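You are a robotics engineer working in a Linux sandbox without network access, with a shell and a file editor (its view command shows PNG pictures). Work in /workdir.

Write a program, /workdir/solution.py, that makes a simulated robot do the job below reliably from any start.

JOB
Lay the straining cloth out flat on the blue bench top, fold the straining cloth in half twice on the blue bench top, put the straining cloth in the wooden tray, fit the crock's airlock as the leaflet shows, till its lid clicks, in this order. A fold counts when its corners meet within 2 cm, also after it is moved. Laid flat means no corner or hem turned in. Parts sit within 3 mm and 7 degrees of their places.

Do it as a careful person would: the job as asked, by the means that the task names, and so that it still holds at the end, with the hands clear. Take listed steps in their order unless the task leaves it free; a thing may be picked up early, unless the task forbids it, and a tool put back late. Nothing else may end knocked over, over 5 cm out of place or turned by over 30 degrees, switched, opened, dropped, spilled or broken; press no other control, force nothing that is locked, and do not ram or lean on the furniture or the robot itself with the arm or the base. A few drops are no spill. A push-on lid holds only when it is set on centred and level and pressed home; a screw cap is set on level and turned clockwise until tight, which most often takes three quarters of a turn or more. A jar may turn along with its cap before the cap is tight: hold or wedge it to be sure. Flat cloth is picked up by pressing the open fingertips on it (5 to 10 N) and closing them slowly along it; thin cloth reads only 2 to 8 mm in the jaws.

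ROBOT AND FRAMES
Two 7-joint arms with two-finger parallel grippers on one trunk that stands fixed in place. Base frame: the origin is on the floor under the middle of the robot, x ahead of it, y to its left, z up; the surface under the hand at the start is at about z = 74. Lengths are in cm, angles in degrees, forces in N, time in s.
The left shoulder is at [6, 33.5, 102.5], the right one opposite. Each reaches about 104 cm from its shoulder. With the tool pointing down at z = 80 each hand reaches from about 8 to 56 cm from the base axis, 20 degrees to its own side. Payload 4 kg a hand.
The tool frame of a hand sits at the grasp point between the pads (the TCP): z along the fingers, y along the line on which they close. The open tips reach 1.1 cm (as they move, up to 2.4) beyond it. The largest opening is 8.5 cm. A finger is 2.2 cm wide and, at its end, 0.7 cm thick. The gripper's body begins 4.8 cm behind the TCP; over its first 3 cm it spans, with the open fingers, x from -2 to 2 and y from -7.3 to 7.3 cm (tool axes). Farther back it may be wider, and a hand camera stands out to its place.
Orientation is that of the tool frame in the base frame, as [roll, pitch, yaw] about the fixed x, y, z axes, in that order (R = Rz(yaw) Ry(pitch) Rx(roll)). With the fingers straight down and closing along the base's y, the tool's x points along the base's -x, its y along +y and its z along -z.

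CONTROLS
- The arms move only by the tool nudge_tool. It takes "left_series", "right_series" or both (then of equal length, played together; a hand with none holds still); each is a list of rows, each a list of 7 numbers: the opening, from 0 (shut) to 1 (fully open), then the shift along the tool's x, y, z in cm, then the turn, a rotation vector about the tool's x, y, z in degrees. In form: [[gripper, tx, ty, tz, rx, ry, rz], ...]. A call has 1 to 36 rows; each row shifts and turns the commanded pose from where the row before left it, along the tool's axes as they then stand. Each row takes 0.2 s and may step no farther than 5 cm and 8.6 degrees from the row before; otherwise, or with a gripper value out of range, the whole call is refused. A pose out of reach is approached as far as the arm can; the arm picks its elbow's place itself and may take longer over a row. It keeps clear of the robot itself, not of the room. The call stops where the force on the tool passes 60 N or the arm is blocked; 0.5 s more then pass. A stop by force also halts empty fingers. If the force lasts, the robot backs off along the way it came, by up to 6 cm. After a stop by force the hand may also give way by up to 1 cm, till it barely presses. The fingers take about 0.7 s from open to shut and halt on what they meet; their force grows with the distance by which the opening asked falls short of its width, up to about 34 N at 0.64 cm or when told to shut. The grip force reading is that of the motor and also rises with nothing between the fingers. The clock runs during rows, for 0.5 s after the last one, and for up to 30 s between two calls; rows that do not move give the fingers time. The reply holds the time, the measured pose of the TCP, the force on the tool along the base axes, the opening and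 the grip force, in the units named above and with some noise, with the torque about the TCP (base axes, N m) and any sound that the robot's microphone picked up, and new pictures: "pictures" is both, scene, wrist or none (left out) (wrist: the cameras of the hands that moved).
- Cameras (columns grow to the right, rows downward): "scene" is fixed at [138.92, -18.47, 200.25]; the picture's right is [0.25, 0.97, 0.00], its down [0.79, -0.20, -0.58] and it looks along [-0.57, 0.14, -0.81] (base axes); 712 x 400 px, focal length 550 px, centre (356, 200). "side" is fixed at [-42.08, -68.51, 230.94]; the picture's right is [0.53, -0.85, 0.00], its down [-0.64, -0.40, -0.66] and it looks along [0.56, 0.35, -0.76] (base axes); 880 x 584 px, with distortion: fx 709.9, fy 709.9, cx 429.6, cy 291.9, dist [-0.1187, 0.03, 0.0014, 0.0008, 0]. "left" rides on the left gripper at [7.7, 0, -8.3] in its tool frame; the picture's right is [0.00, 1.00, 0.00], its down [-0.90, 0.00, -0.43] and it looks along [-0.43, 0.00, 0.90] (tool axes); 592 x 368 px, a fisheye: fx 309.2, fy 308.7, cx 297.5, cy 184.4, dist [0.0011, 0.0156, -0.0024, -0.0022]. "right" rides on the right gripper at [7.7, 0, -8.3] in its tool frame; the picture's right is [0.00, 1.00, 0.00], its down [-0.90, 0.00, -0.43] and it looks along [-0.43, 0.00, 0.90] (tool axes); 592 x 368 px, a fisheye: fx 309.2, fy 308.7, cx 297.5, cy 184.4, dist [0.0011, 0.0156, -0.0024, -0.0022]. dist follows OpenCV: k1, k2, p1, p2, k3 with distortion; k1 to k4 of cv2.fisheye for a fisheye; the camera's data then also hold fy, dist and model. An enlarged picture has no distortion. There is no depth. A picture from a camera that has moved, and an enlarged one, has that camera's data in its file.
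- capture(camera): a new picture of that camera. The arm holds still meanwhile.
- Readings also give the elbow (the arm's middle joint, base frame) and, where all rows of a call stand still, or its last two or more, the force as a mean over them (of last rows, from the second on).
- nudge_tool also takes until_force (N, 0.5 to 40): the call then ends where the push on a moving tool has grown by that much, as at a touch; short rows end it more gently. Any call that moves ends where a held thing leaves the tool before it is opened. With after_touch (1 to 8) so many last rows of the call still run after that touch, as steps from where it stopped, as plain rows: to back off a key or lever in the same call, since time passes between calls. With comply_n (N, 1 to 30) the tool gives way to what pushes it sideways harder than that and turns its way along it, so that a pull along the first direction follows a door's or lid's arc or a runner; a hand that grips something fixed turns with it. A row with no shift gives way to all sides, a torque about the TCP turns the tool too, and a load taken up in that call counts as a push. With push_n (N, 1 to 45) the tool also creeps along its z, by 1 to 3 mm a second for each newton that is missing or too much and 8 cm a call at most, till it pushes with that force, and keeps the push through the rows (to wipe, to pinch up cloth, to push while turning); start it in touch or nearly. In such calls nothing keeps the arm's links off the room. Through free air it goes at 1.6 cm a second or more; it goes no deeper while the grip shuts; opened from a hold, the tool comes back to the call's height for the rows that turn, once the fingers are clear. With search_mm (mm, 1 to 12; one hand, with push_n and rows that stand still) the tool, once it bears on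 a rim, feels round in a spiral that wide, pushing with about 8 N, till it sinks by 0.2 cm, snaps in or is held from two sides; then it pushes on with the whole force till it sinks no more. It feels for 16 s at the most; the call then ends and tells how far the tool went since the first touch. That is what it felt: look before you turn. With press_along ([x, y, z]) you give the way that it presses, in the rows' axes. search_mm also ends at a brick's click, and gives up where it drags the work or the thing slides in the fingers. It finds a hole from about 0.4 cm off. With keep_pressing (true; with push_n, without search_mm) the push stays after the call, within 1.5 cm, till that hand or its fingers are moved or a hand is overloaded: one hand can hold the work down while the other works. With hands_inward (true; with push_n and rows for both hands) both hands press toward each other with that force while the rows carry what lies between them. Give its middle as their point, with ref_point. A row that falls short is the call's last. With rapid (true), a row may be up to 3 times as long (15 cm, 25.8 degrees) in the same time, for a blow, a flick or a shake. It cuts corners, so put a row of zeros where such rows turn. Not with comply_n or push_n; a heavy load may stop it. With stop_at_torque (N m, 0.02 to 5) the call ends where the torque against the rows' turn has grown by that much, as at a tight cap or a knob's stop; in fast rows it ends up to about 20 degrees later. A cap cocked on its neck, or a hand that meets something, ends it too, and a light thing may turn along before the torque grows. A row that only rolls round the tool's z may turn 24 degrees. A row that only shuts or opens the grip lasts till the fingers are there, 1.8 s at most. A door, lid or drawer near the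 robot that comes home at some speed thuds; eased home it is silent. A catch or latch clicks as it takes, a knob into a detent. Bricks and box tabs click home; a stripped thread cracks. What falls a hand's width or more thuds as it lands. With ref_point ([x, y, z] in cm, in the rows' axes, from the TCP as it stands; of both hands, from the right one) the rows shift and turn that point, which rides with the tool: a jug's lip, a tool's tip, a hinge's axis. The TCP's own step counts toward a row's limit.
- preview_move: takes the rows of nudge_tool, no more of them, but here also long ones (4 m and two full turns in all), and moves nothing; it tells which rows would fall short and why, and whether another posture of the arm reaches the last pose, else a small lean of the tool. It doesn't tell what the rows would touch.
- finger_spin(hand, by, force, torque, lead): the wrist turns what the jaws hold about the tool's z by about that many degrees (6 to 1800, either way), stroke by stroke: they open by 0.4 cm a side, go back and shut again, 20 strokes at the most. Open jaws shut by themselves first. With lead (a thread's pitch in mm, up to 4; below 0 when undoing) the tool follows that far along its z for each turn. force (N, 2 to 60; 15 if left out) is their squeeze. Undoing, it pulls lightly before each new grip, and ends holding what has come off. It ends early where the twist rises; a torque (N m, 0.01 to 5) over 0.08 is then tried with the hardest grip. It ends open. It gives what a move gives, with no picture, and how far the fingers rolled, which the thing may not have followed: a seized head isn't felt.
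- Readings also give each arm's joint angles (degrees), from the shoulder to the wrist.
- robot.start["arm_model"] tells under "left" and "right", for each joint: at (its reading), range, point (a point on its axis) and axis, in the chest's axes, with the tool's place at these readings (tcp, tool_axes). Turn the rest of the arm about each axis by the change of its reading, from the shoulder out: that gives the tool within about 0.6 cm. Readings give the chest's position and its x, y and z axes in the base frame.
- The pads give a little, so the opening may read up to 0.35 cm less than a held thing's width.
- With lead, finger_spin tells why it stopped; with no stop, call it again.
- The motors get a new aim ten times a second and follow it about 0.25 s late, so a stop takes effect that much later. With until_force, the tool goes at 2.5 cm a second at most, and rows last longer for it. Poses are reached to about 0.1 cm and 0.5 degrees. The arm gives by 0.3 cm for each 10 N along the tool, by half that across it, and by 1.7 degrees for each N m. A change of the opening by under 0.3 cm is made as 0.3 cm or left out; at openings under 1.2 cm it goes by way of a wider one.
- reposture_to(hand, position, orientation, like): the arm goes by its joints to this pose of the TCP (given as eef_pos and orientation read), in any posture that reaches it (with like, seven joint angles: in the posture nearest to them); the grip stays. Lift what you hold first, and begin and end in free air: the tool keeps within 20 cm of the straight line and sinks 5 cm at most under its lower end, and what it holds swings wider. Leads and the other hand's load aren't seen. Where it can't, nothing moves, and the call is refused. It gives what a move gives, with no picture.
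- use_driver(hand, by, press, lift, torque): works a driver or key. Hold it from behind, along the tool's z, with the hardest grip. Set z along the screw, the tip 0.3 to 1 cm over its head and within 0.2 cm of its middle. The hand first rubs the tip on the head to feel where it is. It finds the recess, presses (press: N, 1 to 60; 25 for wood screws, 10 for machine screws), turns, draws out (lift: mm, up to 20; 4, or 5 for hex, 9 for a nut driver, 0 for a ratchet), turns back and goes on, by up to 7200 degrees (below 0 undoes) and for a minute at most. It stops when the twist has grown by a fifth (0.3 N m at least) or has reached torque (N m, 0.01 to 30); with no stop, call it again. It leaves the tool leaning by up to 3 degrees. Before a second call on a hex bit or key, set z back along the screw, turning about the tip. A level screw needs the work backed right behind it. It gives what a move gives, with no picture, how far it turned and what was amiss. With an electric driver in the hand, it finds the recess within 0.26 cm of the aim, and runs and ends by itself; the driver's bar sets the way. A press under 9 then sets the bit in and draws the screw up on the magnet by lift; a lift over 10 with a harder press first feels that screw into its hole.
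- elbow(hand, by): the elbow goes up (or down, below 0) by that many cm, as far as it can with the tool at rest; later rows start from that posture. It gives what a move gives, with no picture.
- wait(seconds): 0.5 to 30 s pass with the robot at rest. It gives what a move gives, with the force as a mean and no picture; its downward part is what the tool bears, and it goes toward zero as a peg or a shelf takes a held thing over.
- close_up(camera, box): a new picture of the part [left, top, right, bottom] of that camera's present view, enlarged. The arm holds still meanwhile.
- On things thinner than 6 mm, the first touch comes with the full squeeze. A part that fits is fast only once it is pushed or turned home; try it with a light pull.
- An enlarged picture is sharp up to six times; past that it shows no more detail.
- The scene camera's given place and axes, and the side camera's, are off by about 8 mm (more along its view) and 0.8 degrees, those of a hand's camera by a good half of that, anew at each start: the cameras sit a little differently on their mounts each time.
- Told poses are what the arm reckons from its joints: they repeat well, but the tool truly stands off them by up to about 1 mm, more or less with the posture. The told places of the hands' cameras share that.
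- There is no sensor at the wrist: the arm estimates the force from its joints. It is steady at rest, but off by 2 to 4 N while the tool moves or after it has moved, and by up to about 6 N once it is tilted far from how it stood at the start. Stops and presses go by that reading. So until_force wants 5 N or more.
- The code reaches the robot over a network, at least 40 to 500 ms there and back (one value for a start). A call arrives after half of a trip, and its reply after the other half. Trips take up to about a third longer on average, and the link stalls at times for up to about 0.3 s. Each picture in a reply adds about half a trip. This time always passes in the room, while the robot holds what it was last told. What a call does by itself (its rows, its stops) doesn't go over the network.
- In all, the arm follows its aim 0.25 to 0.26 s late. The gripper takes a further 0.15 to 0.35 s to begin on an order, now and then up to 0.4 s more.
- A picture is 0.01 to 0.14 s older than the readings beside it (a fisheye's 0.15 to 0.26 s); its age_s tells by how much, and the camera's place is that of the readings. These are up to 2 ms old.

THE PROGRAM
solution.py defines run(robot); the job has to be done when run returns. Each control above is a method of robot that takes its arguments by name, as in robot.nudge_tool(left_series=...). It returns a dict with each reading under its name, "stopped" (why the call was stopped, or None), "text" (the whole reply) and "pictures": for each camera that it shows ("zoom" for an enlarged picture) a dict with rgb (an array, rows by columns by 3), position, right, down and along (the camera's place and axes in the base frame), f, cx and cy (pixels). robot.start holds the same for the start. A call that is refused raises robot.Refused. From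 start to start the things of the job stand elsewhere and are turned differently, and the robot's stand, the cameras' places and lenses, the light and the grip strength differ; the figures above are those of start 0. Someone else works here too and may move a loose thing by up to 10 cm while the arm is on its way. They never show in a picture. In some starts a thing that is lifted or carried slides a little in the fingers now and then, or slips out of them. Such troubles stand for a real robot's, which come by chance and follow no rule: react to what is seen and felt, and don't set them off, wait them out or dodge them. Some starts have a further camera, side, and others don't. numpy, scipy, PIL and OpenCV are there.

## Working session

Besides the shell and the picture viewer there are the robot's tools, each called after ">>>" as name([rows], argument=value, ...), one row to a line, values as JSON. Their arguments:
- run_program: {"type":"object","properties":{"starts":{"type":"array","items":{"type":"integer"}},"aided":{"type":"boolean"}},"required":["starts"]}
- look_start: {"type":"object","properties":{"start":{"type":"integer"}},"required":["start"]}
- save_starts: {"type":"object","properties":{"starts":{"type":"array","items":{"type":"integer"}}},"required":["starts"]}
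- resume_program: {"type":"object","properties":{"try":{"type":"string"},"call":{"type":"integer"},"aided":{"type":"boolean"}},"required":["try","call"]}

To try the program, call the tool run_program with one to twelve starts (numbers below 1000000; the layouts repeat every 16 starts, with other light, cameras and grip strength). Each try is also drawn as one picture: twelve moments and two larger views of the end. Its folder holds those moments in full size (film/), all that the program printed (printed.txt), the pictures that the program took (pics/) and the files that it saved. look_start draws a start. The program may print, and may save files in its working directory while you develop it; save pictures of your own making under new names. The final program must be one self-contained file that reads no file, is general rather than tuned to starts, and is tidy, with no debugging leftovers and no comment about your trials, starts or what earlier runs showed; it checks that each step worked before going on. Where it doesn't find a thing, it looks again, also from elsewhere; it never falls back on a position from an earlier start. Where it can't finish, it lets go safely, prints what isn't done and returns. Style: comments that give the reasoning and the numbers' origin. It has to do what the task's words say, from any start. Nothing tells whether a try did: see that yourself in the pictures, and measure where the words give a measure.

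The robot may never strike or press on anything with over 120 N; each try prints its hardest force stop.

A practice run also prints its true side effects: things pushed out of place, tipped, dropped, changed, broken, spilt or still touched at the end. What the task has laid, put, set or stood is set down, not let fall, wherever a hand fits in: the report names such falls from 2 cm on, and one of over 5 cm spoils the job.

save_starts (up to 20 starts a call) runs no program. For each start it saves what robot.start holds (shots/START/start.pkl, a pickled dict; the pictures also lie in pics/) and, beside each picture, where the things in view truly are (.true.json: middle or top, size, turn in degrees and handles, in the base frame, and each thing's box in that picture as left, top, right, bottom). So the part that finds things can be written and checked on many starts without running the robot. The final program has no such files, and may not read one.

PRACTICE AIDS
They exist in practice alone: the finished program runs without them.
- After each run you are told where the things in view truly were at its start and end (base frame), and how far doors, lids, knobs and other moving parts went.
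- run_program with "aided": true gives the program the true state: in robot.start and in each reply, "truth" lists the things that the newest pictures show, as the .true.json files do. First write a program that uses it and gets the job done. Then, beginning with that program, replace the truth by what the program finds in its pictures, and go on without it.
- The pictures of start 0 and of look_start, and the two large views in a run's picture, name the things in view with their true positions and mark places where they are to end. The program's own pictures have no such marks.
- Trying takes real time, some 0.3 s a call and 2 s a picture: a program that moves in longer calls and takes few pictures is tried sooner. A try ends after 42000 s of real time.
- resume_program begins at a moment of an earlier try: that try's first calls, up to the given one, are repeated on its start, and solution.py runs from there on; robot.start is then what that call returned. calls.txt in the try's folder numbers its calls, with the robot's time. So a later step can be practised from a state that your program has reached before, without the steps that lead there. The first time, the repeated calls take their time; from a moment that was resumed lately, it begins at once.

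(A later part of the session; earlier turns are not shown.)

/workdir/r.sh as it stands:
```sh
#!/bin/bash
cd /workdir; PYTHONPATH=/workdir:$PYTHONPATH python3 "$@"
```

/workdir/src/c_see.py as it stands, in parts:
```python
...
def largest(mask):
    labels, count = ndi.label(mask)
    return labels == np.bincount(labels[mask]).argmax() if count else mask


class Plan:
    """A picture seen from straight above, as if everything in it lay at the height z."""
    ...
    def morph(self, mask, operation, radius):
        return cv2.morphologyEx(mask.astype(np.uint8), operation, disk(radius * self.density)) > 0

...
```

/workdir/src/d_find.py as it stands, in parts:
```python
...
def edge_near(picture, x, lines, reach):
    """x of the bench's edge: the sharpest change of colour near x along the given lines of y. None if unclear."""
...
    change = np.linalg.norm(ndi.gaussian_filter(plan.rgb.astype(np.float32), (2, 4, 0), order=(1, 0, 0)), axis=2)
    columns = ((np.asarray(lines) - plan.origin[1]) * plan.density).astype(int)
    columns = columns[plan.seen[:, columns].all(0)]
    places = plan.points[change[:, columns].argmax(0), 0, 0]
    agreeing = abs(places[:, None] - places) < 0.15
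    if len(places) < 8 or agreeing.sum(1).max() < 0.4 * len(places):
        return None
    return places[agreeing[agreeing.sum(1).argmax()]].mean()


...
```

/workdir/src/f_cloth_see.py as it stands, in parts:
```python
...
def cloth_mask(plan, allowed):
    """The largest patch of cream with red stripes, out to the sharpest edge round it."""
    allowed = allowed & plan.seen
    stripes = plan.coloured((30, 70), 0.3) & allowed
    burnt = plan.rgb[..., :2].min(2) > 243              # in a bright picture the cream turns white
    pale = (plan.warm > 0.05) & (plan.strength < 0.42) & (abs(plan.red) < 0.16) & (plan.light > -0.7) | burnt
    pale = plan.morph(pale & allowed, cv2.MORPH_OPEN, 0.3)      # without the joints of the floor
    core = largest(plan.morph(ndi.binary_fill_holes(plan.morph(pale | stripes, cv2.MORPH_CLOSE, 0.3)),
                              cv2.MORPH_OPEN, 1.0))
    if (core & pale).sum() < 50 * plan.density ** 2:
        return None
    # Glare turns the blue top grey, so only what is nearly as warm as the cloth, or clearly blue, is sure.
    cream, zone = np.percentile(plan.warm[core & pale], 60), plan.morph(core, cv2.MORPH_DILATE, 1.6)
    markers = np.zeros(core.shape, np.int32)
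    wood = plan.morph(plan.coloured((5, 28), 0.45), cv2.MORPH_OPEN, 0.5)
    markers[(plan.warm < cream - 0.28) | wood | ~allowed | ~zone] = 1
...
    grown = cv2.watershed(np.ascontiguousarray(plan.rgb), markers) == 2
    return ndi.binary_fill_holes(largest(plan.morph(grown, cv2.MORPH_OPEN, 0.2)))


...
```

View /workdir/v/a.png

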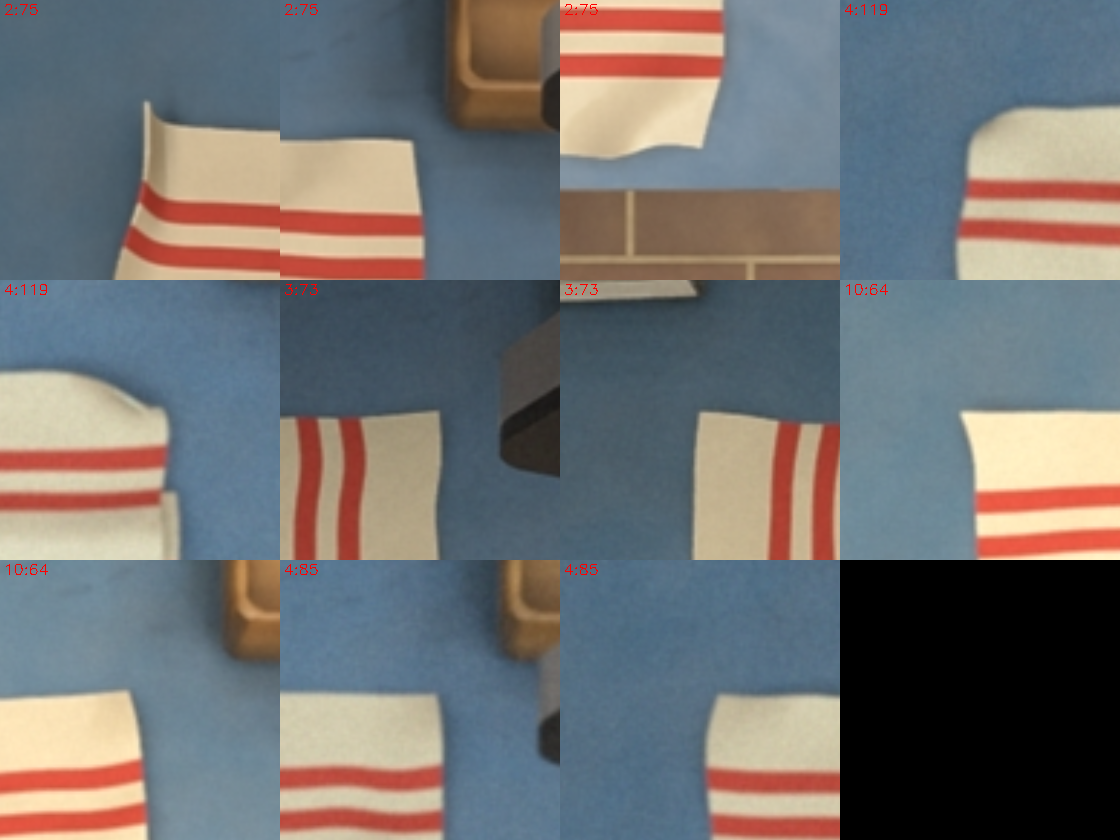

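```bash
cd /workdir; cat > ed.py <<'E'
def sub(f,a,b):
    f='/workdir/src/'+f if '/' not in f else f
    s=open(f).read(); assert s.count(a)==1,(f,a,s.count(a)); open(f,'w').write(s.replace(a,b))
def between(f,a,b,new):
    f='/workdir/src/'+f if '/' not in f else f
    s=open(f).read(); assert s.count(a)==1,(f,a,s.count(a)); i=s.index(a); j=s.index(b,i+1) if b else len(s); open(f,'w').write(s[:i]+new+s[j:])
E
python3 - <<'E'
from ed import *
sub('d_find.py',"plan = Plan(picture, (x, np.mean(lines)), np.array([reach + 0.3, np.ptp(lines) / 2 + 0.5]), density=20)","half = np.ptp(lines) / 2\n    plan = Plan(picture, (x, min(lines) + half), np.array([reach, half]) + 0.3, density=20)")
between('f_cloth_see.py',"    pale = (plan.warm > 0.05)","    if (core & pale)",'''    pale = ((plan.warm > 0.05) & (plan.strength < 0.42) & (abs(plan.red) < 0.16) & (plan.light > -0.7) | burnt)
    patches = plan.morph(pale & allowed | stripes, cv2.MORPH_CLOSE, 0.3)
    patches = plan.morph(patches, cv2.MORPH_OPEN, 0.4)          # without the joints of the floor
    core = largest(plan.morph(ndi.binary_fill_holes(patches), cv2.MORPH_OPEN, 1.0))
''')
sub('f_cloth_see.py',"    markers[plan.morph((pale & ((plan.warm > cream - 0.09) | burnt) | stripes) & zone, cv2.MORPH_ERODE, 0.1)] = 2\n","    sure = pale & (plan.warm > cream - 0.09) | burnt | stripes\n    markers[plan.morph(sure & patches & zone, cv2.MORPH_ERODE, 0.1)] = 2\n")
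E
./r.sh t6.py
```

```text
1 59 open 0.90/0.88 edge 32.2 corr -0.29 (array([0.5, 0.1, 5. , 2.3]), array([-0. , -0.5, -1.9,  0.4]), [[0.4, -0.2, 0.1], [-0.2, -0.3, 0.1], [-9.3, -1.6, 0.1], [-3.7, -3.8, 1.2]])
2 93 open 1.01/0.99 edge 37.3 corr 0.17 (array([0.1, 0.5, 0.7, 0.3]), array([-0.2,  0.5, -0.1,  0.1]), [[-0.3, -0.4, 0.1], [0.1, -0.1, 0.1], [-1.0, 0.5, 1.6], [-0.1, -0.5, 0.1]])
3 80 open 1.02/0.99 edge 37.2 corr -0.06 (array([0.4, 0.7, 0. , 0.2]), array([-0.3, -0. ,  0.2,  0.3]), [[0.2, 0.2, 0.1], [0.3, 0.4, -0.8], [0.1, 0.1, 0.4], [0.2, -0.0, 0.2]])
3 87 open 0.99/0.98 edge 37.2 corr -0.07 (array([0.2, 1.5, 0.1, 0.1]), array([ 0. ,  0. ,  0.3, -0.1]), [[-0.1, 0.2, 0.0], [0.8, 0.5, -1.6], [0.1, 0.1, 0.4], [0.2, -0.0, 0.2]])
4 85 open 1.01/1.00 edge 37.1 corr -0.42 (array([0. , 0.3, 0.2, 0.3]), array([-0.2, -0.2, -0.1,  0.4]), [[0.2, 0.8, 0.4], [0.3, 0.6, 0.1], [0.3, 0.6, 0.1], [0.4, 0.3, 0.1]])
4 92 open 0.97/0.98 edge 37.1 corr -0.41 (array([0.2, 0.8, 0.3, 0.2]), array([-0.2, -0.9,  0. , -1.3]), [[-1.1, 0.5, -1.4], [1.0, 0.8, -2.1], [0.3, 0.7, 0.1], [0.4, 0.2, 0.1]])
4 99 open 0.90/0.89 edge 37.1 corr -0.41 (array([4.4, 4.6, 0.3, 0.2]), array([ 0. , -0.2, -0. , -0. ]), [[3.5, 0.2, -4.8], [5.4, 1.0, -4.5], [0.4, 0.5, 0.1], [0.5, 0.2, 0.1]])
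4 106 open 0.94/0.93 edge 37.1 corr -0.36 (array([2.9, 2.7, 0.2, 0.2]), array([ 0. , -0.2, -0.4,  0.2]), [[2.1, 0.6, -3.1], [3.2, 0.9, -3.1], [0.3, 0.5, 0.1], [0.4, 0.2, 0.1]])
7 61 open 0.83/0.81 edge 42.1 corr -0.1 (array([0.1, 1.5, 6. , 6.9]), array([ 0.4,  0.1, -2. , -0.3]), [[-0.2, 0.1, 0.2], [1.1, 0.1, -1.1], [-10.1, 2.2, 0.3], [-10.9, 1.9, 0.4]])
7 89 open 0.79/0.77 edge 42.1 corr -0.13 (array([0.7, 1.5, 8.4, 7.4]), array([-0.,  0., -0.,  0.]), [[0.7, -0.0, 0.1], [1.1, -0.1, -1.5], [-13.3, 2.0, 0.7], [-12.4, -0.4, 0.9]])
8 177 open 0.92/0.89 edge 37.2 corr -0.04 (array([0.6, 0. , 4.3, 0.7]), array([ 0.3, -0.3, -1.8,  0.1]), [[0.7, -0.7, -0.8], [-0.2, -0.1, 0.1], [-8.3, 2.2, 1.4], [-0.4, -2.3, 0.7]])
8 54 open 0.77/0.76 edge 37.2 corr -0.1 (array([0.5, 0.2, 6.1, 6.4]), array([ 0.5, -1.9, -0. , -0.3]), [[0.4, -0.2, 0.1], [0.1, -0.1, 0.1], [-10.0, 1.2, 0.1], [-10.7, -1.8, 0.3]])
8 69 open 0.74/0.72 edge 37.2 corr 0.01 (array([0.5, 4.3, 5.8, 6.1]), array([-0.,  0.,  0., -0.]), [[0.4, -0.2, 0.1], [4.5, -0.4, 0.1], [-10.5, 1.5, 0.3], [-9.9, -0.7, 0.7]])
6 67 open 0.75/0.74 edge 32.2 corr 0.17 (array([4.6, 0.1, 5. , 6.6]), array([-0.4, -0.4,  0. ,  0. ]), [[0.2, -9.1, 1.3], [-0.2, -0.5, 0.1], [-9.9, 0.2, 0.3], [-11.4, -8.8, 0.4]])
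10 33 open 0.76/0.75 edge 37.2 corr 0.12 (array([ 0.5,  0.1,  9.1, 10.4]), array([ 0.5, -0.3, -0. , -0.5]), [[0.3, -0.6, 0.1], [-0.1, -0.3, 0.1], [-10.6, -0.8, 0.8], [-10.2, -5.0, 0.1]])
10 64 open 1.05/1.00 edge 37.2 corr 0.13 (array([0.2, 0. , 0.3, 0. ]), array([0.1, 0.2, 0.2, 0.6]), [[0.2, -0.2, 0.2], [-0.3, -0.2, 0.1], [0.1, 0.2, 0.1], [-0.2, -0.3, 0.8]])
10 78 open 0.99/0.97 edge 37.2 corr 0.11 (array([0.2, 0.1, 0.5, 3.1]), array([ 0.3, -0.6, -1.3,  0.1]), [[0.0, -0.3, 0.2], [-0.1, -0.2, 0.1], [-0.5, -0.3, 0.3], [-3.0, -1.6, 0.1]])
10 94 open 0.97/0.95 edge 37.2 corr 0.17 (array([0.2, 0.2, 0.6, 4.5]), array([ 0.5,  0.1, -1.1, -0.7]), [[0.1, -0.4, 0.2], [-0.1, -0.1, 0.1], [-0.5, -0.1, 0.1], [-6.5, -2.2, 0.1]])
10 158 open 0.55/0.54 edge 37.2 corr 0.08 (array([ 0.1, 12.9, 12.9,  6.1]), array([0.1, 0. , 0. , 0.4]), [[0.1, -0.3, 0.1], [-0.8, 16.8, 2.7], [-10.7, 18.7, 1.7], [-9.3, -5.9, 1.6]])
11 70 open 0.71/0.69 edge 32.2 corr 0.15 (array([ 0.4,  2.7, 12.7,  5.8]), array([-0., -0., -0., -0.]), [[2.9, 0.5, -1.7], [0.4, 0.2, 0.1], [-24.3, 3.9, 0.8], [-10.1, -1.0, 0.3]])
2 75 open 1.01/0.97 edge 37.3 corr 0.16 (array([0.3, 0.8, 0.5, 0.5]), array([ 0. ,  0.4, -1.2,  0.5]), [[0.0, -0.4, 0.1], [0.1, 0.4, 0.1], [-0.3, 0.1, 0.5], [-0.1, -1.6, 1.8]])
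3 73 open 1.01/0.99 edge 37.2 corr -0.02 (array([0.1, 0.3, 0. , 0.2]), array([-0.3, -0.1,  0.4, -0.2]), [[-0.1, 0.2, 0.1], [0.1, 0.3, 0.1], [0.0, 0.2, 0.4], [0.3, -0.1, 0.3]])
5 33 open 0.68/0.67 edge 37.2 corr 0.07 (array([0.2, 7.8, 9.6, 4.3]), array([0.3, 0. , 0. , 0.3]), [[0.5, -3.1, 0.1], [-0.8, 11.2, 0.9], [-10.3, 3.3, 0.3], [-2.9, -3.0, 0.1]])
6 122 open 0.81/0.80 edge 32.2 corr 0.22 (array([0.1, 5.1, 2. , 3.5]), array([ 0.1, -4.7, -1.3,  0.2]), [[-0.1, -0.1, 0.1], [-0.7, 9.3, 0.3], [-0.7, 1.4, 1.6], [-3.2, -1.2, 0.1]])
3 19 open 0.23/0.23 edge 37.2 corr -0.07 None
```

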